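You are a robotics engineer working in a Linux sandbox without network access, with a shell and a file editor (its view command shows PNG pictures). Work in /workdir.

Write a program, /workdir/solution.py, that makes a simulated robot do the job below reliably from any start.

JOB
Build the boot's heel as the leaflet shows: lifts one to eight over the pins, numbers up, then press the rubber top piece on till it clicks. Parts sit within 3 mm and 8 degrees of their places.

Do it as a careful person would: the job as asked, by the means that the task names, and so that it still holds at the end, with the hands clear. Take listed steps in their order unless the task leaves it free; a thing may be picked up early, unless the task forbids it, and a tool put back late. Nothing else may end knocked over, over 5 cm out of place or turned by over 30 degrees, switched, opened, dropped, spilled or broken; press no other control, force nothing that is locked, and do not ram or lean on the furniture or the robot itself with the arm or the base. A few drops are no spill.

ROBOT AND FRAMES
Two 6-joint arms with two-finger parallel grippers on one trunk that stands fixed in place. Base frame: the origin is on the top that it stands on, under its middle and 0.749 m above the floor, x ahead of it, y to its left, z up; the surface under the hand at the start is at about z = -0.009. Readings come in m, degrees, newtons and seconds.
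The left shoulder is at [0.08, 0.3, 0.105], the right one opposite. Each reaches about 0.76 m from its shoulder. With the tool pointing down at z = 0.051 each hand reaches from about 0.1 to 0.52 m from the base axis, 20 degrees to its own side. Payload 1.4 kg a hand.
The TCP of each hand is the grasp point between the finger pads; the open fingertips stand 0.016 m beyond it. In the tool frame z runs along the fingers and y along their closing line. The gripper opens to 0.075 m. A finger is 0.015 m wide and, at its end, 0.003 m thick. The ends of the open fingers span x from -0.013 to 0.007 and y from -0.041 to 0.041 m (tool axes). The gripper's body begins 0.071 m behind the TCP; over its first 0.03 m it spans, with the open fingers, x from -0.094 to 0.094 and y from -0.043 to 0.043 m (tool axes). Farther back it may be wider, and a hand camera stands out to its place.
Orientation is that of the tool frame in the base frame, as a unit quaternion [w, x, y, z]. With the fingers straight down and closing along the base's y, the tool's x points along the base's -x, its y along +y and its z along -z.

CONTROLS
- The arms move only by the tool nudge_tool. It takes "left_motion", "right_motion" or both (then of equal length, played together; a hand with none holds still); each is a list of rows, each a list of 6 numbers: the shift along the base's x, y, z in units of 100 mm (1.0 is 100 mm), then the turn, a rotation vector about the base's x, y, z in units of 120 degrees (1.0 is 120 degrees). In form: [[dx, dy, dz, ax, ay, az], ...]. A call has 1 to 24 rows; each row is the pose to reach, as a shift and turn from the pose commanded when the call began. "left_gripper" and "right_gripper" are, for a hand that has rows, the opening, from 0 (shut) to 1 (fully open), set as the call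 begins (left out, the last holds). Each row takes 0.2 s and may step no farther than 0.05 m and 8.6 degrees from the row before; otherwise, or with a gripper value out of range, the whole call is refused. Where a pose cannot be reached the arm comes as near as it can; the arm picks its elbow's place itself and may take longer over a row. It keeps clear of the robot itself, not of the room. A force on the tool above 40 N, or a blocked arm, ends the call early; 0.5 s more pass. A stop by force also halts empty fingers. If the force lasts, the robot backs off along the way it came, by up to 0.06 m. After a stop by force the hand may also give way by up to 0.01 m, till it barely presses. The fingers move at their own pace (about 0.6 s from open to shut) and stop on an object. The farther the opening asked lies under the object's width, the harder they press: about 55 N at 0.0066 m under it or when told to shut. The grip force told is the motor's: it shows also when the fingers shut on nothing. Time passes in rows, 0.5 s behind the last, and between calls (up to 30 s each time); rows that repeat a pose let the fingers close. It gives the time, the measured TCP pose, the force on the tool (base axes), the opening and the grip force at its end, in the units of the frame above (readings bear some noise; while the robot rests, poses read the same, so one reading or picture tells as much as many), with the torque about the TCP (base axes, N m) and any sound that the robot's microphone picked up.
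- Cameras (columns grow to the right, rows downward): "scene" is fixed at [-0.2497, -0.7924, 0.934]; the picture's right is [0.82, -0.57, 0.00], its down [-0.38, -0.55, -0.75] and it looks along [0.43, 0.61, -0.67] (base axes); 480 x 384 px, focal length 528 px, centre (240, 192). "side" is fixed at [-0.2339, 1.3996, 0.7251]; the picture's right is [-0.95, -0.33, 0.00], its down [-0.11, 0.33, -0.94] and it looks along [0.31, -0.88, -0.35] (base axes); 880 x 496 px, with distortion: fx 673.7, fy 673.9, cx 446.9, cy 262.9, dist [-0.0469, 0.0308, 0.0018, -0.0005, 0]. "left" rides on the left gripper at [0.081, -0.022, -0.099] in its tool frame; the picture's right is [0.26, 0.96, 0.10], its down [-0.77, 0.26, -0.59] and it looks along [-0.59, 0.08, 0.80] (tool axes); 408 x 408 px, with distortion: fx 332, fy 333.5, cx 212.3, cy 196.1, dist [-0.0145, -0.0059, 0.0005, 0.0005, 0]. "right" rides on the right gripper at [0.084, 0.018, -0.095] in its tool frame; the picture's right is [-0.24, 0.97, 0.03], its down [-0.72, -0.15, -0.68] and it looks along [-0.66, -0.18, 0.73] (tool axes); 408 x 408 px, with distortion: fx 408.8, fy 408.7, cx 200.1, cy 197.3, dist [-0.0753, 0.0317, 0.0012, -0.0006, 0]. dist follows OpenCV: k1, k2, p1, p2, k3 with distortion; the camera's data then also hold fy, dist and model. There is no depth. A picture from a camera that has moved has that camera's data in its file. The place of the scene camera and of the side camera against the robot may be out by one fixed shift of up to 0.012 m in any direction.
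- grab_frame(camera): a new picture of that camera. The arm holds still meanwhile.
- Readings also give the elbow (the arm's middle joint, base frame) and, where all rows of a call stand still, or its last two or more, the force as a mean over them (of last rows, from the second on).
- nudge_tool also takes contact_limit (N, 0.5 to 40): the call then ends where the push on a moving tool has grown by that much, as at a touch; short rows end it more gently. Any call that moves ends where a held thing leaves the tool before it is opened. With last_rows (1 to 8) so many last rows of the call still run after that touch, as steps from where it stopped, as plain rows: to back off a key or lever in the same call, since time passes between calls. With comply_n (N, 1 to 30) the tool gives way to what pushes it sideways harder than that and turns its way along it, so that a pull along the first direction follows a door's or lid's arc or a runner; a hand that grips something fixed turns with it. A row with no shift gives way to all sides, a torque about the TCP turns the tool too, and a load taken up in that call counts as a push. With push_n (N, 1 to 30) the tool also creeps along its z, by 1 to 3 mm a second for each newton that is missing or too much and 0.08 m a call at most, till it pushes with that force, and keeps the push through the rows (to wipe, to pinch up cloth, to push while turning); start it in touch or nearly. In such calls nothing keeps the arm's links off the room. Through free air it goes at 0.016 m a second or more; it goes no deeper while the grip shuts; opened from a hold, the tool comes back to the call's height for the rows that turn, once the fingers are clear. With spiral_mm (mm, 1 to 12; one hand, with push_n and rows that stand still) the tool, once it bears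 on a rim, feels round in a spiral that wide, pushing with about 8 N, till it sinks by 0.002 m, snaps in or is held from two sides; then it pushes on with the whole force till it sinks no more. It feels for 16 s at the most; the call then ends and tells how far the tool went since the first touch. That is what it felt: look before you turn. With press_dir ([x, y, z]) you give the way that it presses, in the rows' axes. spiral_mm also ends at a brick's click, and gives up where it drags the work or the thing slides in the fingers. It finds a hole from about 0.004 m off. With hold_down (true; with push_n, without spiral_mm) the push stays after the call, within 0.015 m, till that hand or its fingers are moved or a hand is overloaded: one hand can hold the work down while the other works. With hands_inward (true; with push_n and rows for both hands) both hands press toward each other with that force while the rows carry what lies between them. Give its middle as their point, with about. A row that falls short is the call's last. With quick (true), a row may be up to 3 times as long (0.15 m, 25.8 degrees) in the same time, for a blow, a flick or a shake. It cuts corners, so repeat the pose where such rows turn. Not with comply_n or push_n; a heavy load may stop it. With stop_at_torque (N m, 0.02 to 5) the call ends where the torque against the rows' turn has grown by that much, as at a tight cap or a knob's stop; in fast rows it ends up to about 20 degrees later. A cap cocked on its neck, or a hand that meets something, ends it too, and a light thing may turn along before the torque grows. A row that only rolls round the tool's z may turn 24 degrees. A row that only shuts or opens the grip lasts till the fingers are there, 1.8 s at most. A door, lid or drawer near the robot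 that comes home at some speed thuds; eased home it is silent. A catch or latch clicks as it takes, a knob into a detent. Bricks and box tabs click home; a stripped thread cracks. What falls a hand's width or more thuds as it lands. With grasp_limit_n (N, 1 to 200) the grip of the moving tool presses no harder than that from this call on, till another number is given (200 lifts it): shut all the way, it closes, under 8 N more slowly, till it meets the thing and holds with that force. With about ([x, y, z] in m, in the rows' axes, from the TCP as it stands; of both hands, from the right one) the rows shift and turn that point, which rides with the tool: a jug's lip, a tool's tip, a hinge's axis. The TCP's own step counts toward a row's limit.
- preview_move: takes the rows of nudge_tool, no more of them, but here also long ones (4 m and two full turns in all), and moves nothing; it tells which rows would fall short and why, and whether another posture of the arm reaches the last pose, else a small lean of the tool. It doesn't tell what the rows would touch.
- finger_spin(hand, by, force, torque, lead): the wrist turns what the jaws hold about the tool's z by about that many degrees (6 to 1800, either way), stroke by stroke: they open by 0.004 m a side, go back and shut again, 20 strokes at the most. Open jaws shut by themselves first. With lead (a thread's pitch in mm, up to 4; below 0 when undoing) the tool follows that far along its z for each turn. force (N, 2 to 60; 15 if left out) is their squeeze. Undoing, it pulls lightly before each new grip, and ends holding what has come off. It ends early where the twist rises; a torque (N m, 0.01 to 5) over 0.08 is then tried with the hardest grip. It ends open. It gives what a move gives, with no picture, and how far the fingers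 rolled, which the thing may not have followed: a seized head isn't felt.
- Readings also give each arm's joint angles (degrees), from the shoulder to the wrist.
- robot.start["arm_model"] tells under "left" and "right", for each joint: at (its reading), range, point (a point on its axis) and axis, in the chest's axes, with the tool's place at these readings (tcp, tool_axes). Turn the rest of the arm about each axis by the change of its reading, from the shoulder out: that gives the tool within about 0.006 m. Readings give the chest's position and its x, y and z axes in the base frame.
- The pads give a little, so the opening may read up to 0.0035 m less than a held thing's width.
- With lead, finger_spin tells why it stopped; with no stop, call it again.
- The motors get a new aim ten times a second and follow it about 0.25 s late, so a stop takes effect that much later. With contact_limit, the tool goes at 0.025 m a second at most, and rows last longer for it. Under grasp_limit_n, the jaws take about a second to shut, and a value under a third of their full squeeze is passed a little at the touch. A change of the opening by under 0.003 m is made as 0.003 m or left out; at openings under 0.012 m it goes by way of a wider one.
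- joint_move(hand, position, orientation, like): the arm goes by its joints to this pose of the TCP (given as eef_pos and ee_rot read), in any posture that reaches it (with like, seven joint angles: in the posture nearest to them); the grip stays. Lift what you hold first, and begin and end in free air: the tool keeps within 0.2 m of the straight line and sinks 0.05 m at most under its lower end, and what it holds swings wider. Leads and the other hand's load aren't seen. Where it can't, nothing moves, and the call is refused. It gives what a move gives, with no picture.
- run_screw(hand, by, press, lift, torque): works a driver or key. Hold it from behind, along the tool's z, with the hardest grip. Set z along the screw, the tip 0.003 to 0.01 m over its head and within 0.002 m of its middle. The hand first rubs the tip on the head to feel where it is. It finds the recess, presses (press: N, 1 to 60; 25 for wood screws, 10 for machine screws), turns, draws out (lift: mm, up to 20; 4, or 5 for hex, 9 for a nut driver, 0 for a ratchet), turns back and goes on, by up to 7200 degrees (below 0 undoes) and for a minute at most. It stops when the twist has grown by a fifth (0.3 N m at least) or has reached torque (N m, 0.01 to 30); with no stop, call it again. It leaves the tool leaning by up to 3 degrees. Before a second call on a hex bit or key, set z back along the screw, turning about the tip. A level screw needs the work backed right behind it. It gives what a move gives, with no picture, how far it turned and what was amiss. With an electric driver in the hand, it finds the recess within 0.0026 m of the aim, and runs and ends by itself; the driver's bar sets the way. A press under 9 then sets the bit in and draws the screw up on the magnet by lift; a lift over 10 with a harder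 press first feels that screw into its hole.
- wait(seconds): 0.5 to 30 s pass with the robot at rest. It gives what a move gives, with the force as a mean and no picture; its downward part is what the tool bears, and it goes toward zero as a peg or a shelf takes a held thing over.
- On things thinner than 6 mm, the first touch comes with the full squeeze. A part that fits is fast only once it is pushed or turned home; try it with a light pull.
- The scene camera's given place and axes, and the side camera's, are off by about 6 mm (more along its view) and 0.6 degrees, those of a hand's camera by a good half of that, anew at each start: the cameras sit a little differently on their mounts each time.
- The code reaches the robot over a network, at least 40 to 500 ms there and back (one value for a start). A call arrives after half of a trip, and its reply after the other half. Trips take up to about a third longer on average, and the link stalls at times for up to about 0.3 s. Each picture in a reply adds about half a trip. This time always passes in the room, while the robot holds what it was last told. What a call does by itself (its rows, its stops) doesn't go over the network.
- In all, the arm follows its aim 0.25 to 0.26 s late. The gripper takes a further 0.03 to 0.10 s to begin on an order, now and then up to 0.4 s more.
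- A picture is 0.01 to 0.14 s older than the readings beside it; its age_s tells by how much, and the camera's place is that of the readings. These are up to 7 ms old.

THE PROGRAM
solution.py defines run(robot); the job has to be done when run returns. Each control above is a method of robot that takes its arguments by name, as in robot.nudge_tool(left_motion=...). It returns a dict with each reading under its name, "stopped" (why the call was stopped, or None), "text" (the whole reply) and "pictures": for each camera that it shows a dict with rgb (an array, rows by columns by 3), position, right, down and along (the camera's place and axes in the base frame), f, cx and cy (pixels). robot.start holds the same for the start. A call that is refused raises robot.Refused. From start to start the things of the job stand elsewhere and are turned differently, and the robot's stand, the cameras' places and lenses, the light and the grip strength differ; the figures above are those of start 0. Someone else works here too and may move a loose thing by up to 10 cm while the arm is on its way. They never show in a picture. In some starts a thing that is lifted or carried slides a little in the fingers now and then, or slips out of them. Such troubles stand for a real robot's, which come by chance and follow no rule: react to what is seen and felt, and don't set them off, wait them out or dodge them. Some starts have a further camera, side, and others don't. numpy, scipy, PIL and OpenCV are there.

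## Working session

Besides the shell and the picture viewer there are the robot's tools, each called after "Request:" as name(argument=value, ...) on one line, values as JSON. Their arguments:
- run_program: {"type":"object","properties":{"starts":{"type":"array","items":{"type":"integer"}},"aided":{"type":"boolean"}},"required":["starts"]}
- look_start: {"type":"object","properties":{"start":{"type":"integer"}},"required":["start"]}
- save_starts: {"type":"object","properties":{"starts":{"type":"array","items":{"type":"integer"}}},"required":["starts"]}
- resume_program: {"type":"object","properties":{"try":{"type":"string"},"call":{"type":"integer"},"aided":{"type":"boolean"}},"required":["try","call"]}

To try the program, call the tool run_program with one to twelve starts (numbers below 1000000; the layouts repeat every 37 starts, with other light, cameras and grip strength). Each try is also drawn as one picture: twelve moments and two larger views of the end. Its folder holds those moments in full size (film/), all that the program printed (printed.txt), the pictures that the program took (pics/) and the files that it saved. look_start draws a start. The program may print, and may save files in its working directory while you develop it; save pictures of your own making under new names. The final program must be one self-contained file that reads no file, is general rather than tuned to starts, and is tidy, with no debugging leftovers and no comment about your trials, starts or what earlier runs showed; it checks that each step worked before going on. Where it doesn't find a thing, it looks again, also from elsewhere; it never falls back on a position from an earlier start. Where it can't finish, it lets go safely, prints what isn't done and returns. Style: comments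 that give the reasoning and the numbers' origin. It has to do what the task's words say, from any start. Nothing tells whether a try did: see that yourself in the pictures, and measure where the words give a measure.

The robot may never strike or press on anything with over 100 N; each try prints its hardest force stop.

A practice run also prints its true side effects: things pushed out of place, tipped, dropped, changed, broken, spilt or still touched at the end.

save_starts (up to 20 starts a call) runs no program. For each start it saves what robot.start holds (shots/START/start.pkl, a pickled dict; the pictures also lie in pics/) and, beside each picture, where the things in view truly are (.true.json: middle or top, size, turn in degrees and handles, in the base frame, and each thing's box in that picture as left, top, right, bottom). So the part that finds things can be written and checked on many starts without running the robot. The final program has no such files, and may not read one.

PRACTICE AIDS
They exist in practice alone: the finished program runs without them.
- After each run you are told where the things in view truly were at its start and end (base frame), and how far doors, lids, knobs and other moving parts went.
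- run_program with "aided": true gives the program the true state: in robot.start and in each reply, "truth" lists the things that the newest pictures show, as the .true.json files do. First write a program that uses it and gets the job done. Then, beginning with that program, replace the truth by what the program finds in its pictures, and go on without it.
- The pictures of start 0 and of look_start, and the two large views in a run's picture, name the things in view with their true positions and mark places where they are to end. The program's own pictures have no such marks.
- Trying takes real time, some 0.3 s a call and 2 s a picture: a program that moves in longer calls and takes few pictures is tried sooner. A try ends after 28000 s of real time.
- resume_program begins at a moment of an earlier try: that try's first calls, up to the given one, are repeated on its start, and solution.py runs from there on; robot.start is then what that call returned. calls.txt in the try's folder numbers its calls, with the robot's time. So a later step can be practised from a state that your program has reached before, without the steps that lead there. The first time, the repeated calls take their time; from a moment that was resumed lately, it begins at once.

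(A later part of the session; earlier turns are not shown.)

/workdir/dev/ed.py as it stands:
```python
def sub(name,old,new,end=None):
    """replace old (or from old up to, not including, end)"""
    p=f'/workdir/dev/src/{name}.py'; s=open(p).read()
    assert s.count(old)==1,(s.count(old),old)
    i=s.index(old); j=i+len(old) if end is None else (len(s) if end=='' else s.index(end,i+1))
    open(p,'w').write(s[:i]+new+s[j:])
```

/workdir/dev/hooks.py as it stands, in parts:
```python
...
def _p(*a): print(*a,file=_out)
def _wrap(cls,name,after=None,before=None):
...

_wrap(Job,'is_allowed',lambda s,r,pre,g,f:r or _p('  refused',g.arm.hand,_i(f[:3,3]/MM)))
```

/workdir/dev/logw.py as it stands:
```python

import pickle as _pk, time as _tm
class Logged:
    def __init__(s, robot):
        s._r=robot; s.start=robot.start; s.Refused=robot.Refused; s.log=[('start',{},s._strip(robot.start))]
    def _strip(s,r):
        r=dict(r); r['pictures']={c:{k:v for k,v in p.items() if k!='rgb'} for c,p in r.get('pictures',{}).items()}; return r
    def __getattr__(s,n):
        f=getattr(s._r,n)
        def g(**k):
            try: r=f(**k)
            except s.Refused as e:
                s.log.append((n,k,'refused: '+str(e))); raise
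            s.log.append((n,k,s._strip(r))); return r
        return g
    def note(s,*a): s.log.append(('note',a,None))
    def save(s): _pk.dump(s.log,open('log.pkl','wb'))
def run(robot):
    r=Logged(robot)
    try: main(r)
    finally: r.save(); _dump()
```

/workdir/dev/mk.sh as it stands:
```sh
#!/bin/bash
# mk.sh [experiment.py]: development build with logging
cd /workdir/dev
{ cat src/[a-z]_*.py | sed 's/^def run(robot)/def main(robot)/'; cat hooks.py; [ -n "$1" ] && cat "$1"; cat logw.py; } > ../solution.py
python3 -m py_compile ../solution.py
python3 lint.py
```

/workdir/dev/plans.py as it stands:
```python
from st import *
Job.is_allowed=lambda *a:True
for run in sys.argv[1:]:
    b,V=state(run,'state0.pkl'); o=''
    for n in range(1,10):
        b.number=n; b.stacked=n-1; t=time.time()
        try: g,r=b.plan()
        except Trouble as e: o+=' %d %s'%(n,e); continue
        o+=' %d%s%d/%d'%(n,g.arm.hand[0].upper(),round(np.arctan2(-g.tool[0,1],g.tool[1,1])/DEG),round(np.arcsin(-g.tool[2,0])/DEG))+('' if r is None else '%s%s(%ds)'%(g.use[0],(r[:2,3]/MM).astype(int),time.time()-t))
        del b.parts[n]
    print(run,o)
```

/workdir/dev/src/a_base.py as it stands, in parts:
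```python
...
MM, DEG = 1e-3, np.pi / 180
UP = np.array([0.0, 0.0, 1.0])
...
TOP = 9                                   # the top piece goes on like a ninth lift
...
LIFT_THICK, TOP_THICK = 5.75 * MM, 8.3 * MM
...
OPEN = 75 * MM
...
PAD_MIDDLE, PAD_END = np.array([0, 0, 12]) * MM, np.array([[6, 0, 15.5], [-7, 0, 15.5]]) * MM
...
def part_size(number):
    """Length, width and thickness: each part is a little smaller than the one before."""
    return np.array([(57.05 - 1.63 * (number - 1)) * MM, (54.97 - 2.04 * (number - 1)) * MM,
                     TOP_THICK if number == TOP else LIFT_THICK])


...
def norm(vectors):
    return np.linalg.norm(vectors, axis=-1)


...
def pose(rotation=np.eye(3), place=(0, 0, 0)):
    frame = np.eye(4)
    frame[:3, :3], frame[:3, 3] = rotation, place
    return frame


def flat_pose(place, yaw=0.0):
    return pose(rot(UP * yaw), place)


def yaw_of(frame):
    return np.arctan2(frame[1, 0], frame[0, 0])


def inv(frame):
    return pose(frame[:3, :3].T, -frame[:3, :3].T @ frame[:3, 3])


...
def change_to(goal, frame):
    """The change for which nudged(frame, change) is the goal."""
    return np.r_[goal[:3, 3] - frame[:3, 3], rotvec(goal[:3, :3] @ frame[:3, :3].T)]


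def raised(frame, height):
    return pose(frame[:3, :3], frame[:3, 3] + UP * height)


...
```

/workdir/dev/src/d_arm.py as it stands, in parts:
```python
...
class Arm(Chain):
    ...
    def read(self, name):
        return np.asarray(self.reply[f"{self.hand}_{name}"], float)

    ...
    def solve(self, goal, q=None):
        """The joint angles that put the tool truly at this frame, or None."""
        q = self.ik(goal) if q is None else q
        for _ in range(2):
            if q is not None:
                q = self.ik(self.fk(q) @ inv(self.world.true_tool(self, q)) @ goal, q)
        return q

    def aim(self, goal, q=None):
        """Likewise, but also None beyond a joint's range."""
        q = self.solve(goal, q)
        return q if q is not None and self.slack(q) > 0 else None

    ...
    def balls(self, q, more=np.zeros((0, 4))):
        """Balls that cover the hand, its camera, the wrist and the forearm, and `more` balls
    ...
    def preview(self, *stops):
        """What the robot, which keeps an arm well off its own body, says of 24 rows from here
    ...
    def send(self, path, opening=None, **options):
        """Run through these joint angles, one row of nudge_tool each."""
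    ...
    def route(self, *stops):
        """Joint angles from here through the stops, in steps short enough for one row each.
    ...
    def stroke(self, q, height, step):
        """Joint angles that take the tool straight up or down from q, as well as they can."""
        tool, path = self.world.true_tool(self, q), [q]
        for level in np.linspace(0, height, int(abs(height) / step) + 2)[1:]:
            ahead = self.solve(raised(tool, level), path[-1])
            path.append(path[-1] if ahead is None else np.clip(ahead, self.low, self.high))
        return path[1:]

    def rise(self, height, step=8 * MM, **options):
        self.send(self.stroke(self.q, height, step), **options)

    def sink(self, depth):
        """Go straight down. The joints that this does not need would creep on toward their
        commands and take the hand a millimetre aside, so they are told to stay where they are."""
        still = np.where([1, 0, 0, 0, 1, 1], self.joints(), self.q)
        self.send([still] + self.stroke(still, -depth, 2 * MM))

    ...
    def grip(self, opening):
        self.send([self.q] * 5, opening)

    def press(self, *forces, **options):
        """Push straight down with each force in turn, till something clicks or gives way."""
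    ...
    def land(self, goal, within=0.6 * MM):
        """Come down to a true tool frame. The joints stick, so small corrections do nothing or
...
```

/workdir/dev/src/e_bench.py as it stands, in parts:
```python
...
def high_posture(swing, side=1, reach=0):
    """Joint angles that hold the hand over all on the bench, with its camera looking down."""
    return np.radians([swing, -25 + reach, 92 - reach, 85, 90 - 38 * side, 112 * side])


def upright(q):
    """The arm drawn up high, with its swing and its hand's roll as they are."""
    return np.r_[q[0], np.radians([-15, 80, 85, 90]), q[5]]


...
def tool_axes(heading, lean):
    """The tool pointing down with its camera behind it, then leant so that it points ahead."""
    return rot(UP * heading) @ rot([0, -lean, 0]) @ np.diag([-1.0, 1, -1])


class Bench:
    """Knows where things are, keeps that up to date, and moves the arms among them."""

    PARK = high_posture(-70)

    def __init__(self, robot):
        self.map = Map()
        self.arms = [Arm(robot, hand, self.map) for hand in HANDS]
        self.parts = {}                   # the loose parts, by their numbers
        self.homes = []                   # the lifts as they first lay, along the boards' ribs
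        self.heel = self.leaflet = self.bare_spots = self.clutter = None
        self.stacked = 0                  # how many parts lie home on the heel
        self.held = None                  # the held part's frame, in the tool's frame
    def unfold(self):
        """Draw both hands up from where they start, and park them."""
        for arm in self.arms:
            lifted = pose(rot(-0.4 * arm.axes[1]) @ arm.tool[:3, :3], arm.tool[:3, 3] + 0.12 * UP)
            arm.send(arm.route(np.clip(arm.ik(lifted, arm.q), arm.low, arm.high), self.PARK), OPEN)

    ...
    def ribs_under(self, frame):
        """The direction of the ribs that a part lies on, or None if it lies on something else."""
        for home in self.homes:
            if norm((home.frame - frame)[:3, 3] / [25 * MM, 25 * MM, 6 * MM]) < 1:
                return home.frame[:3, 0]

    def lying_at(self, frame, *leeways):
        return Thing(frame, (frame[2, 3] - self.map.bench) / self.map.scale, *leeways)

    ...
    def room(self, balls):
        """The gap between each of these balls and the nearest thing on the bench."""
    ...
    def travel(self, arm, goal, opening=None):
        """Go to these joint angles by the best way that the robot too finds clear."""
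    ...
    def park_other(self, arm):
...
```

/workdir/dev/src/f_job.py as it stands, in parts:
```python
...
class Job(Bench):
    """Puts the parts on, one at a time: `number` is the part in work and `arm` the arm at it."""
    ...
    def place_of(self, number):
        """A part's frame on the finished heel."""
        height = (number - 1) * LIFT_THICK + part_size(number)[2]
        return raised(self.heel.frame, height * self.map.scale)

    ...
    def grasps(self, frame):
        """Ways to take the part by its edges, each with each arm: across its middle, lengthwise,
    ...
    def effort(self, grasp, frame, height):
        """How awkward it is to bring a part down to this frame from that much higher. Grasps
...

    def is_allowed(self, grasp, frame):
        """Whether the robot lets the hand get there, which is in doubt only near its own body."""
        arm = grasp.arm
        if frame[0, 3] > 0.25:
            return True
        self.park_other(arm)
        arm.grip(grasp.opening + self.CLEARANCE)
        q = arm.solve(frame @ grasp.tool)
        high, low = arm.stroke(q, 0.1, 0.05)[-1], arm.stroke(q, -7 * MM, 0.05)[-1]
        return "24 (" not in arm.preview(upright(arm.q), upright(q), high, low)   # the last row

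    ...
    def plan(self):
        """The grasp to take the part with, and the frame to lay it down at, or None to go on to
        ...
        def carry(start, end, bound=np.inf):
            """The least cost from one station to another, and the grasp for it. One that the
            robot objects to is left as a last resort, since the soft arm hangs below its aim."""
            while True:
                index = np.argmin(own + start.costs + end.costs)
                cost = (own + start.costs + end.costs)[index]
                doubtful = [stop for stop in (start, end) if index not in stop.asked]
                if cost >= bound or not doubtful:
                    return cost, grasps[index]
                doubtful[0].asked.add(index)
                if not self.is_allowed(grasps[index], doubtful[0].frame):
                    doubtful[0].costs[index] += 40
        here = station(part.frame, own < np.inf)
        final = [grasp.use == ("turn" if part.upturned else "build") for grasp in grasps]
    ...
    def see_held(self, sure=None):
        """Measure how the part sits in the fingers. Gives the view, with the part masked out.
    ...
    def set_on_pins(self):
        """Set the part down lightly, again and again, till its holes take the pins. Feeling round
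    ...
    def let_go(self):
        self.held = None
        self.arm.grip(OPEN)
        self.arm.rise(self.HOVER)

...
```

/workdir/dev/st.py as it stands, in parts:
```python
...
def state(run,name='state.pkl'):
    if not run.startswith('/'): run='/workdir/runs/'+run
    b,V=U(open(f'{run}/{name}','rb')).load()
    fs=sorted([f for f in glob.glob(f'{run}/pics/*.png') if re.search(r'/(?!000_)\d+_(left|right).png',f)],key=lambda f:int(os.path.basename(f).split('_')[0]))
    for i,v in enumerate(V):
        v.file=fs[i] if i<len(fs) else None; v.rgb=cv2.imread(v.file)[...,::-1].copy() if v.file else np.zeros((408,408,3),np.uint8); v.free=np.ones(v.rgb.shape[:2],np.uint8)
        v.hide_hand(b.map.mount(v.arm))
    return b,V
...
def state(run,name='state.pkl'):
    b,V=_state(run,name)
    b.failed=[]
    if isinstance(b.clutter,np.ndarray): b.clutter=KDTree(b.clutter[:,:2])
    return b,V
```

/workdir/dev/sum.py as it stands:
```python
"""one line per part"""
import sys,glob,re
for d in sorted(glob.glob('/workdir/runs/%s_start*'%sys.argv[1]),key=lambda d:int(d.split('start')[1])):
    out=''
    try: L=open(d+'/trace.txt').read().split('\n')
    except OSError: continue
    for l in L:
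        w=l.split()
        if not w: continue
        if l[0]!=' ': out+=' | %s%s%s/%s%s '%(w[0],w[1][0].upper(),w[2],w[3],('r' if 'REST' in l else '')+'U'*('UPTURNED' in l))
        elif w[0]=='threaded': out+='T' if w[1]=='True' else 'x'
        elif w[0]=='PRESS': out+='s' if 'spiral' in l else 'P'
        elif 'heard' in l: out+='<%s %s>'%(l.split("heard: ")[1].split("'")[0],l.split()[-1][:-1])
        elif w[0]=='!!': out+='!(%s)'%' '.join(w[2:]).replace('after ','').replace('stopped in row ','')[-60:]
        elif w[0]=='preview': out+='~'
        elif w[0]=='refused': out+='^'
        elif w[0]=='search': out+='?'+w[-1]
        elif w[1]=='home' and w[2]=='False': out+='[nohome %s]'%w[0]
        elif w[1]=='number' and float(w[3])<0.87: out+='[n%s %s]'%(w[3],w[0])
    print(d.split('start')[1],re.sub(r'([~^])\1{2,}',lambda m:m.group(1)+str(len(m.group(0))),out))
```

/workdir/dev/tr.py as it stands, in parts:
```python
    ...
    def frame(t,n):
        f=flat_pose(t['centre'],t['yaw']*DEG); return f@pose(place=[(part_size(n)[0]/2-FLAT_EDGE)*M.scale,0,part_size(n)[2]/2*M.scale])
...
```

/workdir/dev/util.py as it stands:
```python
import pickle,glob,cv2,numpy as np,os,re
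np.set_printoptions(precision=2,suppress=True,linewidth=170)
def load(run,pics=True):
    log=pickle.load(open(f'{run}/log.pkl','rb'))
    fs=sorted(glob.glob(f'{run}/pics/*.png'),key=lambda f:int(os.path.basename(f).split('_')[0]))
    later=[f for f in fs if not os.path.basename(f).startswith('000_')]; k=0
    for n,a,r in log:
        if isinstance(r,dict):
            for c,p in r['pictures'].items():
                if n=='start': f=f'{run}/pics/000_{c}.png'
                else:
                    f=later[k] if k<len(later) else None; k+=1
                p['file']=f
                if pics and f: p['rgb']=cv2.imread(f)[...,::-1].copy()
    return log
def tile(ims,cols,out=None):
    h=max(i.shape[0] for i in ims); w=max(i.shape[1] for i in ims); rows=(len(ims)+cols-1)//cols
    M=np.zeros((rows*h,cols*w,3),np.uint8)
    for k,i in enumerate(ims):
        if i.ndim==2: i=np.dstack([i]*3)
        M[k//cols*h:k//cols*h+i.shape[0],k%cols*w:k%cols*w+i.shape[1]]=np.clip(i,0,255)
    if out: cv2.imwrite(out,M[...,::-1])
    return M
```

```bash
cd /workdir/dev && export OMP_NUM_THREADS=1; python3 - <<'E'
from ed import sub
sub('f_job',"- 0.08 * (give > MM)","- 0.15 * (give > MM)")
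sub('f_job',"for support, _ in fits) < 0.8:","for support, _ in fits) < 0.75:")
sub('f_job',"        if support < 0.45:","        if support < 0.4:")
sub('f_job','''        axes = (place @ inv(self.held))[:3, :3]
        arm.press(8, 16, 24)''','''        arm.press(8, 16, 24)''')
sub('f_job','''            corner = min(PAD_END @ axes.T, key=UP.dot)
''','''            self.press_with_tips()

    def press_with_tips(self):
        arm, place = self.arm, self.place_of(TOP)
        pokes = [grasp._replace(tool=pose(axes, -min(PAD_END @ axes.T, key=UP.dot)))
                 for grasp in self.grasps(place) if grasp.arm is arm
                 for axes in [grasp.tool[:3, :3]]]
        poke = min(pokes, key=lambda poke: poke.cost + self.effort(poke, place, 30 * MM))
        self.travel(arm, arm.aim(raised(place @ poke.tool, 30 * MM)), 0)
        arm.land(raised(place @ poke.tool, 14 * MM), MM)
        arm.sink(16 * MM)
        arm.press(10, 20, 30, 30)
        arm.rise(self.HOVER)
        arm.grip(OPEN)

''','''    def let_go''')
sub('f_job','''        spots = self.spots([grasps[stop.costs.argmin()].arm for stop in (here, end)])[:30:3]
''','''        arms = [grasps[stop.costs.argmin()].arm for stop in (here, end)]
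        spots = [*self.spots(arms)[:30:3], *self.spots(arms[:1])[:9:3]]
''')
sub('f_job','''                    if first + risk + second >= best[0]:
                        break
                else:
                    best = first + risk + second, grasp, rest.frame
''','''                    cost = first + risk + min(second, 60 + 100 * risk)    # or plan on from there
                    if cost >= best[0]:
                        break
                else:
                    best = cost, grasp, rest.frame
''')
E
python3 - <<'E'
from st import *
b,V=state('027_start17'); b.number=9; b.arm=b.arms[0]
g=[g for g in b.grasps(flat_pose([.16,.08,0])) if abs(g.tool[:3,:3]-tool_axes(0,18*DEG)).max()<0.01][0]
b.held=inv(g.tool)@pose(place=0.5*MM*UP); b.map.add=lambda v:None
for i in range(118,123):
    b.arm.look=lambda:V[i]; b.see_held(b.held[:3,2] if i==118 else None); c=change_to(b.held,inv(g.tool)); print(i,(c[:3]/MM).round(1),(c[3:]/DEG).round(),((inv(b.heel.frame)@V[i].tool@b.held)[:3,3]/MM).round(1))
b,V=state('027_start7'); b.number=6; Job.is_allowed=lambda *a:True
t=time.time(); g,r=b.plan(); print(g.arm.hand,np.arcsin(-g.tool[2,0])/DEG,r[:3,3],yaw_of(r)/DEG,time.time()-t)
b.parts[6]=b.lying_at(r); g,r=b.plan(); print(g.arm.hand,np.arcsin(-g.tool[2,0])/DEG,r)
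print(b.bare_spots[:,:2].round(2).tolist())
E
```

```text
118 [ 0.5  0.1 -0.7] [0. 1. 0.] [ -79.6 -111.2  -77.8]
119 [ 0.5  0.1 -0.7] [ 0.  1. -0.] [ 35.5  28.6 133.6]
120 [ 0.6  0.1 -0.7] [0. 2. 0.] [-5.1 -0.3 70. ]
121 [ 0.6  0.1 -0.7] [-0.  2.  0.] [-5.4 -1.1 70.8]
122 [ 0.6  0.  -0.7] [-0.  2.  0.] [-6.8  0.6 61.3]
right 42.0 [ 0.32 -0.28 -0.  ] 30.686266606039332 10.298172950744629
right 29.999999999999996 [[ 0.86 -0.51  0.    0.32]
 [ 0.51  0.86  0.   -0.28]
 [ 0.    0.    1.   -0.  ]
 [ 0.    0.    0.    1.  ]]
[[0.24, 0.64], [0.28, 0.64], [0.32, 0.64], [0.2, 0.6], [0.24, 0.6], [0.28, 0.6], [0.32, 0.6], [0.2, 0.56], [0.16, 0.52], [0.48, 0.52], [0.52, 0.52], [0.44, 0.48], [0.48, 0.48], [0.52, 0.48], [0.56, 0.48], [0.48, 0.44], [0.52, 0.44], [0.56, 0.44], [0.6, 0.44], [0.64, 0.44], [0.68, 0.44], [0.72, 0.44], [0.76, 0.44], [0.8, 0.44], [0.48, 0.4], [0.52, 0.4], [0.56, 0.4], [0.6, 0.4], [0.64, 0.4], [0.68, 0.4], [0.72, 0.4], [0.76, 0.4], [0.8, 0.4], [0.48, 0.36], [0.52, 0.36], [0.56, 0.36], [0.6, 0.36], [0.64, 0.36], [0.68, 0.36], [0.72, 0.36], [0.76, 0.36], [0.8, 0.36], [0.44, 0.32], [0.48, 0.32], [0.52, 0.32], [0.56, 0.32], [0.6, 0.32], [0.64, 0.32], [0.68, 0.32], [0.72, 0.32], [0.76, 0.32], [0.8, 0.32], [0.36, 0.28], [0.4, 0.28], [0.44, 0.28], [0.48, 0.28], [0.52, 0.28], [0.56, 0.28], [0.6, 0.28], [0.64, 0.28], [0.68, 0.28], [0.76, 0.28], [0.8, 0.28], [0.4, 0.24], [0.44, 0.24], [0.48, 0.24], [0.52, 0.24], [0.56, 0.24], [0.6, 0.24], [0.44, 0.2], [0.48, 0.2], [0.52, 0.2], [0.44, 0.16], [0.48, 0.16], [0.44, 0.12], [0.12, 0.08], [0.4, 0.08], [0.4, 0.04], [0.36, 0.0], [0.32, -0.28]]
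```

```bash
cd /workdir/dev && export OMP_NUM_THREADS=1; python3 - <<'E'
from ed import sub
sub('f_job','''    def spots(self, arms):''','''    def spots(self, arms, homes=()):
        """Free spots on the mat or at these homes: near the part, away from the camera's pole,
        and about 0.33 m from these shoulders, where a hand turns most freely."""
        others = np.array([thing.frame[:3, 3] for thing in self.parts.values()])
        spots = np.vstack([self.bare_spots] + [home.frame[:3, 3] - LIFT_THICK * UP for home in homes])
        spots = spots[norm(spots[:, None] - others).min(1) > 0.08]
''','''        detour = 0.3''')
sub('f_job','''        spots = [*self.spots(arms)[:30:3]''','''        spots = [*self.spots(arms, self.homes)[:24:2], *self.spots(arms[:1], self.homes)[:6:2]]
        spots = [spot + UP * part_size(self.number)[2] * self.map.scale for spot in spots]
        if part.frame[2, 3] < self.map.bench + 0.06:      # it can also be turned where it lies
            spots.insert(1, part.frame[:3, 3])
        for count, spot in enumerate(spots):
            if best[0] < (14 if count == 0 else 18 + 2 * count):
                break
            risk = 3 * (self.ribs_under(pose(place=spot)) is not None)
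            onward = 60 if norm(spot - part.frame[:3, 3]) else np.inf     # with a further rest
''','''            for yaw in yaws + yaw_of''')
sub('f_job','''                    cost = first + risk + min(second, 60 + 100 * risk)    # or plan on from there
''','''                    cost = first + risk + min(second, onward)
''')
E
python3 - <<'E'
from st import *
b,V=state('027_start7'); b.number=6; Job.is_allowed=lambda *a:True
t=time.time(); g,r=b.plan(); print(g.arm.hand,np.arcsin(-g.tool[2,0])/DEG,r[:3,3],yaw_of(r)/DEG,time.time()-t)
b.parts[6]=b.lying_at(r); g,r=b.plan(); print(g.arm.hand,np.arcsin(-g.tool[2,0])/DEG,r)
E
python3 plans.py 027_start7 027_start17 024_start19 024_start32 024_start18
```

```text
right 48.0 [ 0.17 -0.13  0.02] 90.68626660603935 5.217534780502319
left 12.0 None
027_start7  1L90/18 2L180/0b[440 160](19s) 3R90/6b[ 262 -168](8s) 4L90/18 5L90/18 6R0/48b[ 175 -129](5s) 7L90/18 8L90/18 9L0/30b[400  80](9s)
027_start17  1L0/18 2L0/18 3R0/-24b[160  80](10s) 4R0/0b[ 422 -246](6s) 5L0/18 6R180/24 7L0/-24m[360 400](13s) 8L0/18 9R90/36m[200 120](5s)
024_start19  1R180/24 2L0/24 3L180/6b[200   0](3s) 4R180/24 5L0/-12b[200   0](4s) 6R180/24 7R180/24 8L0/24 9L180/-24b[200   0](1s)
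024_start32  1R180/24 2L0/24 3L0/24 4R180/24 5L0/24 6R180/24 7R180/24 8L0/24 9R180/-12b[160   0](5s)
024_start18  1R90/18 2L0/18 3L180/18b[246  96](7s) 4R180/0b[ 320 -480](4s) 5L0/18 6R90/18 7L0/18 8R0/18b[ 403 -293](3s) 9L0/18
```

```bash
cd /workdir/dev && export OMP_NUM_THREADS=1; python3 - <<'E'
from st import *
b,V=state('027_start14','state0.pkl'); b.number=9; f=b.parts[9].frame; C=[]
for k in range(1,9): del b.parts[k]
for skew in (-30,-15,0,15,30):
    F=f@flat_pose([0,0,0],skew*DEG)
    for g in b.grasps(F):
        if g.use!='build' and skew: continue
        q=g.arm.aim(F@g.tool)
        if q is None or b.room(g.arm.balls(q)).min()<0: continue
        C.append((g.arm.hand,round(np.arctan2(-g.tool[0,1],g.tool[1,1])/DEG)+skew,round(np.arcsin(-g.tool[2,0])/DEG),g.use[0],round(b.room(g.arm.balls(q)).min()/MM),q.round(4).tolist(),g.arm.stroke(q,0.04,0.05)[-1].round(4).tolist()))
print(len(C),sum(c[0]=='left' for c in C))
open('x20.py','w').write('''
C=%r
def main(robot):
    import re
    job=Job(robot); job.unfold(); L,R=job.arms
    def ask(arm,tag):
        arm.grip(0.053); arm.send(arm.route(np.radians([80,-15,80,85,90,0])))
        for c in C:
            if c[0]==arm.hand:
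                o=[]
                for q in (c[6],c[5]):
                    t=arm.preview(upright(np.array(q)),np.array(c[6]),np.array(q),np.array(q))
                    m=re.findall(r'(body|other arm|at its end|reach)[^;]*; short by ([\\d.]+) m and ([\\d.]+)',t)
                    o.append('ok' if 'every' in t else ('end' if '24 (' in t else 'way',m[-1] if m else t))
                _p(tag,*c[1:5],*o)
        arm.send(arm.route(job.PARK))
    ask(R,'R'); ask(L,'L')
    R.send(R.route(np.radians([-70,25,60,80,90,0]))); ask(L,'L2')
'''%(C,))
E
./mk.sh x20.py
```

```text
150 59
```

Request:
run_program(starts=[14], aided=true)

```text
start 14: the program ran to its end; ended at 230 s after 438 calls; force stops 0; side effects: none; picture: runs/028_start14/film.png
truly, at the start (base frame, m): heel lift middle [0.41, -0.395, 0.019], turned 174.0 degrees; heel lift middle [0.078, 0.085, 0.019], turned 145.0 degrees; heel lift middle [0.199, 0.084, 0.019], turned 121.0 degrees; heel lift middle [0.133, 0.027, 0.019], turned -23.0 degrees; heel lift middle [0.362, -0.286, 0.019], turned -10.0 degrees; heel lift middle [0.44, -0.317, 0.019], turned -35.0 degrees; heel lift middle [0.334, -0.369, 0.019], turned 154.0 degrees; heel lift middle [0.145, 0.149, 0.019], turned -56.0 degrees; rubber top piece middle [0.016, -0.171, 0.003], turned 171.0 degrees; ribbed board middle [0.383, -0.342, 0.008], turned -24.0 degrees; sealed cement tin middle [0.333, 0.487, 0.059], turned 86.0 degrees; heel leaflet middle [0.514, 0.142, 0.134], turned -46.0 degrees; ribbed board middle [0.14, 0.083, 0.008], turned -48.0 degrees
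truly, at the end (base frame, m): heel lift middle [0.41, -0.395, 0.019], turned 174.0 degrees; heel lift middle [0.078, 0.085, 0.019], turned 145.0 degrees; heel lift middle [0.199, 0.084, 0.019], turned 121.0 degrees; heel lift middle [0.133, 0.027, 0.019], turned -23.0 degrees; heel lift middle [0.362, -0.286, 0.019], turned -10.0 degrees; heel lift middle [0.44, -0.317, 0.019], turned -35.0 degrees; heel lift middle [0.334, -0.369, 0.019], turned 154.0 degrees; heel lift middle [0.145, 0.149, 0.019], turned -56.0 degrees; rubber top piece middle [0.016, -0.171, 0.003], turned 171.0 degrees; sealed cement tin middle [0.333, 0.487, 0.059], turned 86.0 degrees; ribbed board middle [0.383, -0.342, 0.008], turned -24.0 degrees
```

```bash
cd /workdir/dev && python3 - <<'E'
import re,collections
D=collections.defaultdict(list)
for l in open('/workdir/runs/028_start14/trace.txt'):
    w=l.split()
    if w[0] not in('R','L','L2'): continue
    r=re.findall(r"ok|\('(?:end|way)', \('[a-z ]+', '[\d.]+'",l)
    def f(x):
        if x=='ok': return 'ok'
        m=re.match(r"\('(\w+)', \('([a-z ]+)', '([\d.]+)'",x); return ('w' if m[1]=='way' else '')+m[2][0]+str(round(float(m[3])*1000))
    D[w[0],w[1],w[3]].append('%s:%s'%(w[2],'/'.join(map(f,r))))
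for k,v in D.items(): print(*k,' '.join(v))
E
```

```text
R -30 b -24:b46/b46 -18:b32/b32
R -15 b -36:b6/b6 -30:b9/b9 -24:b13/b13 -18:b14/b14 -12:b15/b15 -6:b17/b17 0:b19/b19 6:b20/b20 12:b22/b22 18:b24/b24 24:b27/b27 30:b30/b30 36:b34/b34 42:b37/b37
R 0 b -36:b12/b12 -30:b14/b14 -24:b16/b16 -18:b19/b19 -12:b20/b20 -6:b23/b23 0:b26/b26 6:b26/b26 12:b28/b28 18:b29/b29 24:b31/b31 30:b32/b32 36:b35/b35 42:b40/b40
R -90 m -6:b18/b18 18:b21/b21 24:b22/b22 30:b23/b23
R 0 m -36:b3/b8 -30:b5/b5 -24:b8/b8 -18:b9/b9 -12:b10/b10 -6:b11/b11 0:b11/b11 6:b13/b13 12:b14/b14 18:b17/b17 24:b19/b19 30:b22/b22 36:b25/b25 42:b30/b30
R 15 b -36:b17/b17 -30:b18/b18 -24:b20/b20 -18:b22/b22 -12:b22/b22 -6:b24/b24 0:b27/b27 6:b27/b27 12:b29/b29 18:b29/b29 24:b31/b31 30:b34/b34 36:b38/b38
R 195 b -12:b31/b31 -6:b30/b30 0:b31/b31 6:b28/b28 12:b27/b27 18:b13/b13 24:b24/b24
R 30 b -36:b22/b22 -30:b22/b22 -24:b23/b23 -18:b25/b25 -12:b25/b25 -6:b26/b26 0:b27/b27 6:b27/b27 12:b27/b27 18:b30/b30 24:b33/b33
R 210 b -36:b32/b32 -30:b32/b32 -24:b31/b31 -18:b28/b28 -12:b29/b29 -6:b29/b29 0:b29/b29 6:b28/b28 12:b28/b28 18:b27/b27 24:b26/b26 30:b25/b25
L -30 b 0:o54/o54
L 150 b 24:b39/b39
L -15 b 6:o18/o18 12:o25/o25 18:o48/o48
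L 165 b 18:b22/b22 24:b15/b15
L 0 b 6:o21/o21 12:o25/o25 18:o33/o33 24:o39/o38 30:o49/o49 36:o63/o63
L 180 b -6:o40/o40 0:b30/b31 6:b43/b43 12:b49/b49 18:b3/b53
L 90 m 12:o28/o28 18:o15/o15
L 0 m 12:o22/o22 18:o26/o26 24:o35/o35 30:o42/o42 36:o54/o54
L 180 m -6:b25/b25 0:b40/b40 6:b47/b47 12:b51/b51 18:b53/b53
L 15 b 6:o25/o24 12:o26/o26 18:o28/o28 24:o26/o26 30:o25/o25 36:o23/o23 42:o16/o16
L 195 b -12:o20/o20 -6:o22/o22 0:o27/o27 6:b5/b6 12:b14/b14 18:b20/b20
L 30 b 6:o28/o28 12:o26/o26 18:o24/o24 24:o21/o21 30:o17/o17 36:o7/o7 42:ok/o28
L 210 b -36:b6/b6 -30:b5/b5 -24:b4/b4 -18:b5/b5 -12:o52/o52 -6:o12/o12 0:o19/o20 6:o24/o24 12:o29/o28
L2 -30 b 0:ok/ok
L2 150 b 24:b39/b39
L2 -15 b 6:ok/ok 12:ok/ok 18:ok/b7
L2 165 b 18:b22/b22 24:b15/b15
L2 0 b 6:ok/b4 12:ok/b5 18:ok/b9 24:ok/b4 30:b6/b6 36:b5/b5
L2 180 b -6:ok/b4 0:b30/b31 6:b43/b43 12:b49/b49 18:b53/b53
L2 90 m 12:ok/b7 18:ok/b9
L2 0 m 12:ok/ok 18:ok/ok 24:ok/b8 30:ok/b9 36:ok/b7
L2 180 m -6:b25/b25 0:b40/b40 6:b47/b47 12:b51/b51 18:b53/b53
L2 15 b 6:ok/b8 12:ok/b3 18:ok/b6 24:ok/b7 30:ok/b8 36:ok/b9 42:ok/b3
L2 195 b -12:ok/b9 -6:ok/b8 0:ok/b8 6:b5/b6 12:b14/b14 18:b20/b20
L2 30 b 6:ok/b6 12:ok/b7 18:ok/b8 24:ok/b9 30:ok/b9 36:ok/b4 42:ok/b5
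L2 210 b -36:b6/b6 -30:b5/b5 -24:b4/b4 -18:b5/b5 -12:b5/b5 -6:b4/b4 0:b4/b4 6:wb4/b4 12:b6/b6
```

```bash
cd /workdir/dev && export OMP_NUM_THREADS=1; python3 - <<'E'
from ed import sub
sub('e_bench','''    PARK = high_posture(-70)
''','''    PARK = high_posture(-70, reach=30)    # swung outward, with the elbow out of the other's way
''')
sub('f_job','''    def is_allowed(self''','''    def objection(self, grasp, frame):
        """How many of the last six steps down to this frame the robot would cut short. That is
        in question only near its own body."""
        arm = grasp.arm
        if frame[0, 3] > 0.25:
            return 0
        self.park_other(arm)
        arm.grip(grasp.opening + self.CLEARANCE)
        q = arm.solve(frame @ grasp.tool)
        high, low = arm.stroke(q, 0.1, 0.05)[-1], arm.stroke(q, -7 * MM, 0.05)[-1]
        short = arm.preview(upright(arm.q), upright(q), high, low).partition("(")[0]
        return ("24" in short) * sum(str(row) in short for row in range(19, 25))

''','''    def spots(''')
sub('f_job','''                if not self.is_allowed(grasps[index], doubtful[0].frame):
                    doubtful[0].costs[index] += 40
''','''                doubtful[0].costs[index] += 25 * self.objection(grasps[index], doubtful[0].frame)
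''')
s=open('hooks.py').read()
s=s.replace("_wrap(Job,'is_allowed',lambda s,r,pre,g,f:r or _p('  refused',","_wrap(Job,'objection',lambda s,r,pre,g,f:r and _p('  refused',r,")
open('hooks.py','w').write(s)
E
sed -i 's/Job.is_allowed=lambda \*a:True/Job.objection=lambda *a:0/' plans.py
cat > x21.py <<'E'

def _press_on(self):
    self.set_on_pins(); self.let_go(); self.press_with_tips()
Job.press_on=_press_on
_wrap(Job,'press_on')
E
./mk.sh x21.py
```

```text
(no output)
```

Request:
run_program(starts=[14,7,32,5,20,24], aided=true)

```text
start 14: the program ran to its end; ended at 1318 s after 737 calls; force stops 0; side effects: none; picture: runs/029_start14/film.png
truly, at the start (base frame, m): heel lift middle [0.41, -0.395, 0.019], turned 174.0 degrees; heel lift middle [0.078, 0.085, 0.019], turned 145.0 degrees; heel lift middle [0.199, 0.084, 0.019], turned 121.0 degrees; heel lift middle [0.133, 0.027, 0.019], turned -23.0 degrees; heel lift middle [0.362, -0.286, 0.019], turned -10.0 degrees; heel lift middle [0.44, -0.317, 0.019], turned -35.0 degrees; heel lift middle [0.334, -0.369, 0.019], turned 154.0 degrees; heel lift middle [0.145, 0.149, 0.019], turned -56.0 degrees; rubber top piece middle [0.016, -0.171, 0.003], turned 171.0 degrees; ribbed board middle [0.383, -0.342, 0.008], turned -24.0 degrees; sealed cement tin middle [0.333, 0.487, 0.059], turned 86.0 degrees; heel leaflet middle [0.514, 0.142, 0.134], turned -46.0 degrees; ribbed board middle [0.14, 0.083, 0.008], turned -48.0 degrees
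truly, at the end (base frame, m): heel lift middle [0.214, -0.021, 0.121], turned -47.0 degrees; heel lift middle [0.215, -0.022, 0.126], turned -47.0 degrees; heel lift middle [0.215, -0.022, 0.131], turned -47.0 degrees; heel lift middle [0.215, -0.023, 0.137], turned -47.0 degrees; heel lift middle [0.216, -0.023, 0.143], turned -47.0 degrees; heel lift middle [0.217, -0.025, 0.148], turned -47.0 degrees; heel lift middle [0.217, -0.025, 0.154], turned -46.0 degrees; heel lift middle [0.218, -0.025, 0.159], turned -47.0 degrees; rubber top piece middle [0.218, -0.026, 0.167], turned -48.0 degrees; sealed cement tin middle [0.333, 0.487, 0.059], turned 86.0 degrees
Part 9: it is no longer where it was.
The heel is built: eight lifts, and the top piece has clicked home.

start 7: the program ran to its end; ended at 2054 s after 1060 calls; force stops 0; side effects: none; picture: runs/029_start7/film.png
truly, at the start (base frame, m): heel lift middle [0.179, -0.123, 0.011], turned -101.0 degrees; heel lift middle [0.299, -0.094, 0.011], turned 53.0 degrees; heel lift middle [0.26, -0.171, 0.011], turned 41.0 degrees; heel lift middle [0.296, 0.475, 0.011], turned -128.0 degrees; heel lift middle [0.286, 0.348, 0.011], turned -157.0 degrees; heel lift middle [0.223, -0.052, 0.011], turned 61.0 degrees; heel lift middle [0.231, 0.427, 0.011], turned 20.0 degrees; heel lift middle [0.347, 0.396, 0.011], turned -141.0 degrees; rubber top piece middle [0.401, 0.556, -0.003], turned 19.0 degrees; sneaker middle [0.353, -0.457, 0.04], turned -3.0 degrees; ribbed board middle [0.239, -0.11, 0.0], turned -119.0 degrees; ribbed board middle [0.289, 0.41, 0.0], turned -145.0 degrees; heel leaflet middle [0.538, -0.061, 0.133], turned -126.0 degrees
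truly, at the end (base frame, m): heel lift middle [0.312, 0.171, 0.123], turned -121.0 degrees; heel lift middle [0.313, 0.17, 0.129], turned -121.0 degrees; heel lift middle [0.312, 0.169, 0.135], turned -121.0 degrees; heel lift middle [0.311, 0.168, 0.14], turned -120.0 degrees; heel lift middle [0.311, 0.167, 0.146], turned -120.0 degrees; heel lift middle [0.311, 0.167, 0.152], turned -121.0 degrees; heel lift middle [0.31, 0.166, 0.158], turned -121.0 degrees; heel lift middle [0.31, 0.165, 0.164], turned -121.0 degrees; rubber top piece middle [0.179, -0.129, 0.012], turned -91.0 degrees; sneaker middle [0.353, -0.457, 0.04], turned -3.0 degrees; ribbed board middle [0.288, 0.41, 0.0], turned -145.0 degrees
Part 9: it has slid off the pins.
Part 9: it is no longer where it was.
Stopped at the top piece: fifteen attempts have failed. Not on the heel: the top piece.

start 32: the program ran to its end; ended at 892 s after 483 calls; force stops 0; side effects: none; picture: runs/029_start32/film.png
truly, at the start (base frame, m): heel lift middle [0.283, -0.234, 0.01], turned 129.0 degrees; heel lift middle [0.279, 0.305, 0.01], turned -81.0 degrees; heel lift middle [0.273, 0.21, 0.01], turned -99.0 degrees; heel lift middle [0.198, -0.325, 0.01], turned 88.0 degrees; heel lift middle [0.353, 0.212, 0.01], turned -87.0 degrees; heel lift middle [0.279, -0.334, 0.01], turned 96.0 degrees; heel lift middle [0.199, -0.241, 0.01], turned 121.0 degrees; heel lift middle [0.361, 0.297, 0.01], turned -100.0 degrees; rubber top piece middle [0.089, 0.116, -0.004], turned 161.0 degrees; ribbed board middle [0.316, 0.253, -0.001], turned -95.0 degrees; ribbed board middle [0.24, -0.285, -0.001], turned -90.0 degrees; sneaker middle [0.587, -0.436, 0.037], turned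 59.0 degrees; heel leaflet middle [0.562, -0.01, 0.128], turned -74.0 degrees; sealed cement tin middle [0.743, 0.366, 0.059], turned 12.0 degrees
truly, at the end (base frame, m): heel lift middle [0.297, 0.077, 0.118], turned -92.0 degrees; heel lift middle [0.297, 0.076, 0.124], turned -92.0 degrees; heel lift middle [0.297, 0.075, 0.129], turned -92.0 degrees; heel lift middle [0.297, 0.075, 0.135], turned -91.0 degrees; heel lift middle [0.297, 0.073, 0.141], turned -92.0 degrees; heel lift middle [0.296, 0.072, 0.147], turned -92.0 degrees; heel lift middle [0.296, 0.072, 0.152], turned -92.0 degrees; heel lift middle [0.297, 0.071, 0.158], turned -92.0 degrees; rubber top piece middle [0.296, 0.07, 0.167], turned -92.0 degrees
The heel is built: eight lifts, and the top piece has clicked home.

start 5: the program ran to its end; ended at 872 s after 471 calls; force stops 0; side effects: none; picture: runs/029_start5/film.png
truly, at the start (base frame, m): heel lift middle [0.296, -0.343, 0.019], turned 74.0 degrees; heel lift middle [0.177, 0.154, 0.019], turned 91.0 degrees; heel lift middle [0.282, 0.082, 0.019], turned -102.0 degrees; heel lift middle [0.415, -0.28, 0.019], turned -102.0 degrees; heel lift middle [0.19, 0.061, 0.019], turned -81.0 degrees; heel lift middle [0.388, -0.366, 0.019], turned 67.0 degrees; heel lift middle [0.328, -0.254, 0.019], turned -97.0 degrees; heel lift middle [0.264, 0.156, 0.019], turned 101.0 degrees; rubber top piece middle [0.429, 0.312, 0.004], turned 144.0 degrees; ribbed board middle [0.36, -0.312, 0.008], turned -105.0 degrees; ribbed board middle [0.226, 0.111, 0.008], turned -80.0 degrees; heel leaflet middle [0.631, -0.125, 0.123], turned -82.0 degrees; sneaker middle [0.632, -0.493, 0.05], turned 68.0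 degrees; sealed cement tin middle [0.753, 0.183, 0.06], turned -9.0 degrees
truly, at the end (base frame, m): heel lift middle [0.307, -0.014, 0.126], turned -91.0 degrees; heel lift middle [0.307, -0.015, 0.132], turned -90.0 degrees; heel lift middle [0.306, -0.016, 0.138], turned -90.0 degrees; heel lift middle [0.306, -0.017, 0.143], turned -91.0 degrees; heel lift middle [0.306, -0.018, 0.149], turned -90.0 degrees; heel lift middle [0.306, -0.018, 0.155], turned -90.0 degrees; heel lift middle [0.306, -0.019, 0.161], turned -91.0 degrees; heel lift middle [0.306, -0.02, 0.167], turned -90.0 degrees; rubber top piece middle [0.306, -0.021, 0.175], turned -91.0 degrees
The heel is built: eight lifts, and the top piece has clicked home.

start 20: the program ran to its end; ended at 794 s after 455 calls; force stops 0; side effects: none; picture: runs/029_start20/film.png
truly, at the start (base frame, m): heel lift middle [0.249, -0.39, 0.015], turned -96.0 degrees; heel lift middle [0.167, 0.234, 0.015], turned 97.0 degrees; heel lift middle [0.27, 0.163, 0.015], turned 75.0 degrees; heel lift middle [0.342, -0.321, 0.015], turned 76.0 degrees; heel lift middle [0.177, 0.158, 0.015], turned -71.0 degrees; heel lift middle [0.331, -0.401, 0.015], turned 80.0 degrees; heel lift middle [0.248, -0.312, 0.015], turned -77.0 degrees; heel lift middle [0.254, 0.241, 0.015], turned 94.0 degrees; rubber top piece middle [0.361, 0.01, 0.001], turned 69.0 degrees; ribbed board middle [0.296, -0.355, 0.004], turned -94.0 degrees; sealed cement tin middle [0.618, 0.332, 0.062], turned -1.0 degrees; ribbed board middle [0.216, 0.198, 0.004], turned -81.0 degrees; sneaker middle [0.612, -0.442, 0.044], turned 118.0 degrees; heel leaflet middle [0.59, 0.012, 0.121], turned -85.0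 degrees
truly, at the end (base frame, m): heel lift middle [0.23, 0.008, 0.127], turned -86.0 degrees; heel lift middle [0.23, 0.007, 0.133], turned -83.0 degrees; heel lift middle [0.23, 0.006, 0.139], turned -84.0 degrees; heel lift middle [0.23, 0.005, 0.145], turned -84.0 degrees; heel lift middle [0.23, 0.004, 0.151], turned -84.0 degrees; heel lift middle [0.23, 0.004, 0.157], turned -83.0 degrees; heel lift middle [0.23, 0.003, 0.163], turned -84.0 degrees; heel lift middle [0.23, 0.002, 0.169], turned -83.0 degrees; rubber top piece middle [0.23, 0.001, 0.177], turned -84.0 degrees; ribbed board middle [0.296, -0.355, 0.004], turned -94.0 degrees
The heel is built: eight lifts, and the top piece has clicked home.

start 24: the program ran to its end; ended at 973 s after 509 calls; force stops 0; side effects: none; picture: runs/029_start24/film.png
truly, at the start (base frame, m): heel lift middle [0.224, -0.285, 0.012], turned -92.0 degrees; heel lift middle [0.21, 0.229, 0.012], turned 81.0 degrees; heel lift middle [0.292, 0.231, 0.012], turned 105.0 degrees; heel lift middle [0.307, -0.309, 0.012], turned 69.0 degrees; heel lift middle [0.216, 0.334, 0.012], turned -89.0 degrees; heel lift middle [0.33, -0.218, 0.012], turned -102.0 degrees; heel lift middle [0.245, -0.206, 0.012], turned 73.0 degrees; heel lift middle [0.304, 0.319, 0.012], turned -88.0 degrees; rubber top piece middle [0.395, 0.054, -0.003], turned 70.0 degrees; ribbed board middle [0.274, -0.259, 0.001], turned -105.0 degrees; ribbed board middle [0.257, 0.28, 0.001], turned -93.0 degrees; sneaker middle [0.565, -0.374, 0.04], turned 104.0 degrees; sealed cement tin middle [0.619, 0.345, 0.053], turned 26.0 degrees; heel leaflet middle [0.58, -0.011, 0.122], turned -85.0 degrees
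truly, at the end (base frame, m): heel lift middle [0.233, 0.065, 0.121], turned -91.0 degrees; heel lift middle [0.233, 0.064, 0.126], turned -92.0 degrees; heel lift middle [0.233, 0.063, 0.132], turned -92.0 degrees; heel lift middle [0.233, 0.063, 0.138], turned -92.0 degrees; heel lift middle [0.233, 0.061, 0.144], turned -92.0 degrees; heel lift middle [0.233, 0.061, 0.15], turned -90.0 degrees; heel lift middle [0.233, 0.06, 0.156], turned -92.0 degrees; heel lift middle [0.233, 0.059, 0.161], turned -92.0 degrees; rubber top piece middle [0.233, 0.058, 0.17], turned -92.0 degrees
The heel is built: eight lifts, and the top piece has clicked home.
```

```bash
cd /workdir/dev && export OMP_NUM_THREADS=1; python3 sum.py 029; grep -n "^9" -A12 ../runs/029_start7/trace.txt | cut -c1-150 | head -42
```

```text
5  | 1R180/-6r  | 1R180/24 T | 2L-90/-18 T | 3R180/18 T | 4R180/30 T | 5R180/24 xT | 6R180/24 xT | 7R180/42 T | 8L-90/-18 T | 9L180/0r  | 9L0/24 [n0.24 v113]T<snap 20>P
7  | 1L90/18 T | 2L180/0r  | 2L90/18 T | 3R90/6r  | 3L90/18 T | 4L90/18 T | 5L90/18 T | 6R0/48r  | 6L90/12 T | 7L90/18 T | 8L90/18 T | 9L0/24r  | 9R180/36 xTP[nohome v115][nohome v116][nohome v117]?v119 | 9R180/42 x!(it has slid off the pins (v128))[nohome v130][nohome v131][nohome v132] | 9L90/18r !(it is no longer where it was (v133))[nohome v134][nohome v135][nohome v136][nohome v137]?v139 | 9L90/18r  | 9R180/36 TP[nohome v150][nohome v151][nohome v152]?v154 | 9L90/18r  | 9R180/36 TP[nohome v166][nohome v167][nohome v168]?v170 | 9L90/18r  | 9R180/36 TP[nohome v182][nohome v183][nohome v184]?v186 | 9L90/18r  | 9R180/36 TP[nohome v197][nohome v198][nohome v199]?v201 | 9L90/18r  | 9R180/36 TP[nohome v212][nohome v213][nohome v214]?v216 | 9L90/18r 
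14  | 1R90/18 T | 2L90/18r  | 2L0/18 T | 3L-90/-12r  | 3L0/24 T | 4R0/30r  | 4R90/18 T | 5R90/18 T | 6R90/18 T | 7R90/18 T | 8R90/18 T^60 | 9L0/12r !(it is no longer where it was (v105))?v107^26 | 9R0/-24r  | 9L0/18 T<snap 21>P
20  | 1R180/18 T | 2L-90/0r  | 2L0/18 [n0.46 v48]T | 3L180/0r  | 3L0/18 [n0.34 v60]T | 4R180/24 T | 5R90/30 T | 6R180/24 T | 7R180/18 [n0.53 v90]T | 8L0/18 xT | 9L0/18 [n0.00 v107]T<snap 20>P
24  | 1R180/24 T | 2L-90/-18 T | 3L-90/-18 T | 4R180/0r  | 4R180/24 T | 5L0/18 xT | 6R180/30 T | 7R180/-30r  | 7L-90/-24 T | 8L0/18 T | 9L0/18 [n0.73 v111]T<snap 22>P
32  | 1R180/24 T | 2L0/24 T[n0.85 v48][nohome v48] | 3L0/24 T | 4R180/24 T | 5L0/24 T | 6R180/24 T | 7R180/24 T | 8L0/24 T | 9R180/-12r  | 9L0/24 T<snap 21>P
79:9 left 0 24 build at [399 552  11] tilt 0  REST [400  80   0] t 695 cpu 90
80-  v104 held [ 0.7 -0.2 -0.8] [0 0 0] sup 0.66 w 35.2 d 8.6  F [-1  0 -3]
81:9 right 180 36 build at [400  80  12] tilt 0   t 743 cpu 94
82-  v108 held [ 1.7  0.3 -1.8] [0 1 0] sup 0.87 w 35.2 d 8.6  F [-1 -1 -3]
83-  v109 held [ 1.7 -0.3 -1.8] [0 1 0] sup 0.83 w 35.2 d 8.5 heel [ 0.2  6.5 85.4] [ 0  1 -1] F [ 0 -4 -3]
84-  v109 number 8 0.96 [0.1 1.2]
85-  v110 held [ 1.7  0.  -1.8] [0 0 0] sup 0.91 w 38.9 d 8.5 heel [-0.7  0.3 66.7] [0 0 0] F [5 8 5]
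86-  v111 held [ 1.7  0.1 -1.8] [0 0 0] sup 0.89 w 38.9 d 8.5 heel [ 0.2 -0.2 67.2] [0 0 0] F [4 8 4]
87-  v112 held [ 1.7  0.1 -1.8] [0 0 0] sup 0.96 w 38.9 d 8.5 heel [ 0.  -0.4 62.4] [0 1 0] F [5 8 6]
88-  threaded False 0.7
89-  v113 held [ 1.7  0.1 -1.8] [0 1 0] sup 0.92 w 38.9 d 8.5 heel [ 1.2 -0.4 67.5] [0 0 0] F [5 6 3]
90-  v114 held [ 1.7  0.1 -1.8] [0 0 0] sup 0.95 w 38.9 d 8.5 heel [ 1.3 -0.9 58.7] [0 1 0] F [4 7 5]
91-  threaded True -2.5
92-  PRESS (10, 20, 30, 30) {} [10.9 22.3  8.9] False
93-  v115 home False
--
97:9 right 180 42 build at [306 164 188] tilt 6   t 892 cpu 102
98-  v122 held [-1.4 -1.2 -0.4] [-1  2  1] sup 0.77 w 39.2 d 9.4 heel [  2.1  -0.3 116.3] [2 3 0] F [1 1 0]
99-  v123 held [-1.2  0.2 -0.2] [-1  3  2] sup 0.77 w 38.9 d 9.2 heel [  1.4  -2.4 121.6] [0 0 0] F [-4 -7 -6]
100-  v123 number 8 0.96 [ 1.2 -0.1]
101-  v124 held [-1.2  0.6 -0.2] [-2  3  2] sup 0.91 w 38.9 d 9.1 heel [-0.2 -0.7 67.9] [0 0 0] F [4 6 3]
102-  v125 held [-1.2  0.5 -0.2] [-2  3  2] sup 0.90 w 38.9 d 9.1 heel [ 0.1  0.4 66.6] [0 0 0] F [4 6 4]
103-  v126 held [-5.6  1.9 -3.7] [-2  0  2] sup 0.92 w 38.9 d 14.5 heel [-1.1 -2.6 67.7] [0 3 0] F [4 7 5]
104-  threaded False 6.2
105-  v127 held [-3.9  1.5 -2.2] [-2  6  2] sup 0.80 w 38.9 d 12.6 heel [11.5 -2.7 66.2] [ 0 -5 -1] F [4 6 4]
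106-  v128 held [-3.   1.6 -1.5] [-2  9  2] sup 0.84 w 38.9 d 11.5 heel [10.2 -2.9 64. ] [ 0 -7 -1] F [2 4 4]
107-  !! is_on_pins it has slid off the pins (after v128)
108-  v130 home False
109-  v131 home False
--
111:9 left 90 18 move at [309 168 188] tilt 4  REST [ 175 -131   19] t 1014 cpu 114
112-  !! take it is no longer where it was (after v133)
113-  v134 home False
114-  v135 home False
115-  v136 home False
116-  v137 home False
117-  search -> v139
118:9 left 90 18 move at [306 164 187] tilt 6  REST [ 175 -131   19] t 1073 cpu 127
119-  v142 held [-0.7 -0.4 -1.8] [0 6 0] sup 0.95 w 44.8 d 10.5 heel [ -0.   -2.2 104.7] [1 0 1] F [-5  2 -8]
120:9 right 180 36 build at [ 176 -134   27] tilt 0   t 1129 cpu 139
121-  v146 held [ 0.6 -0.5  0.4] [0 0 0] sup 0.88 w 35.2 d 10.4  F [-1  0 -5]
122-  v147 held [ 0.6 -0.5  0.4] [0 0 0] sup 0.86 w 35.2 d 10.4 heel [ 2.4 -0.5 87.8] [-1  0  0] F [-3 -8 -4]
```

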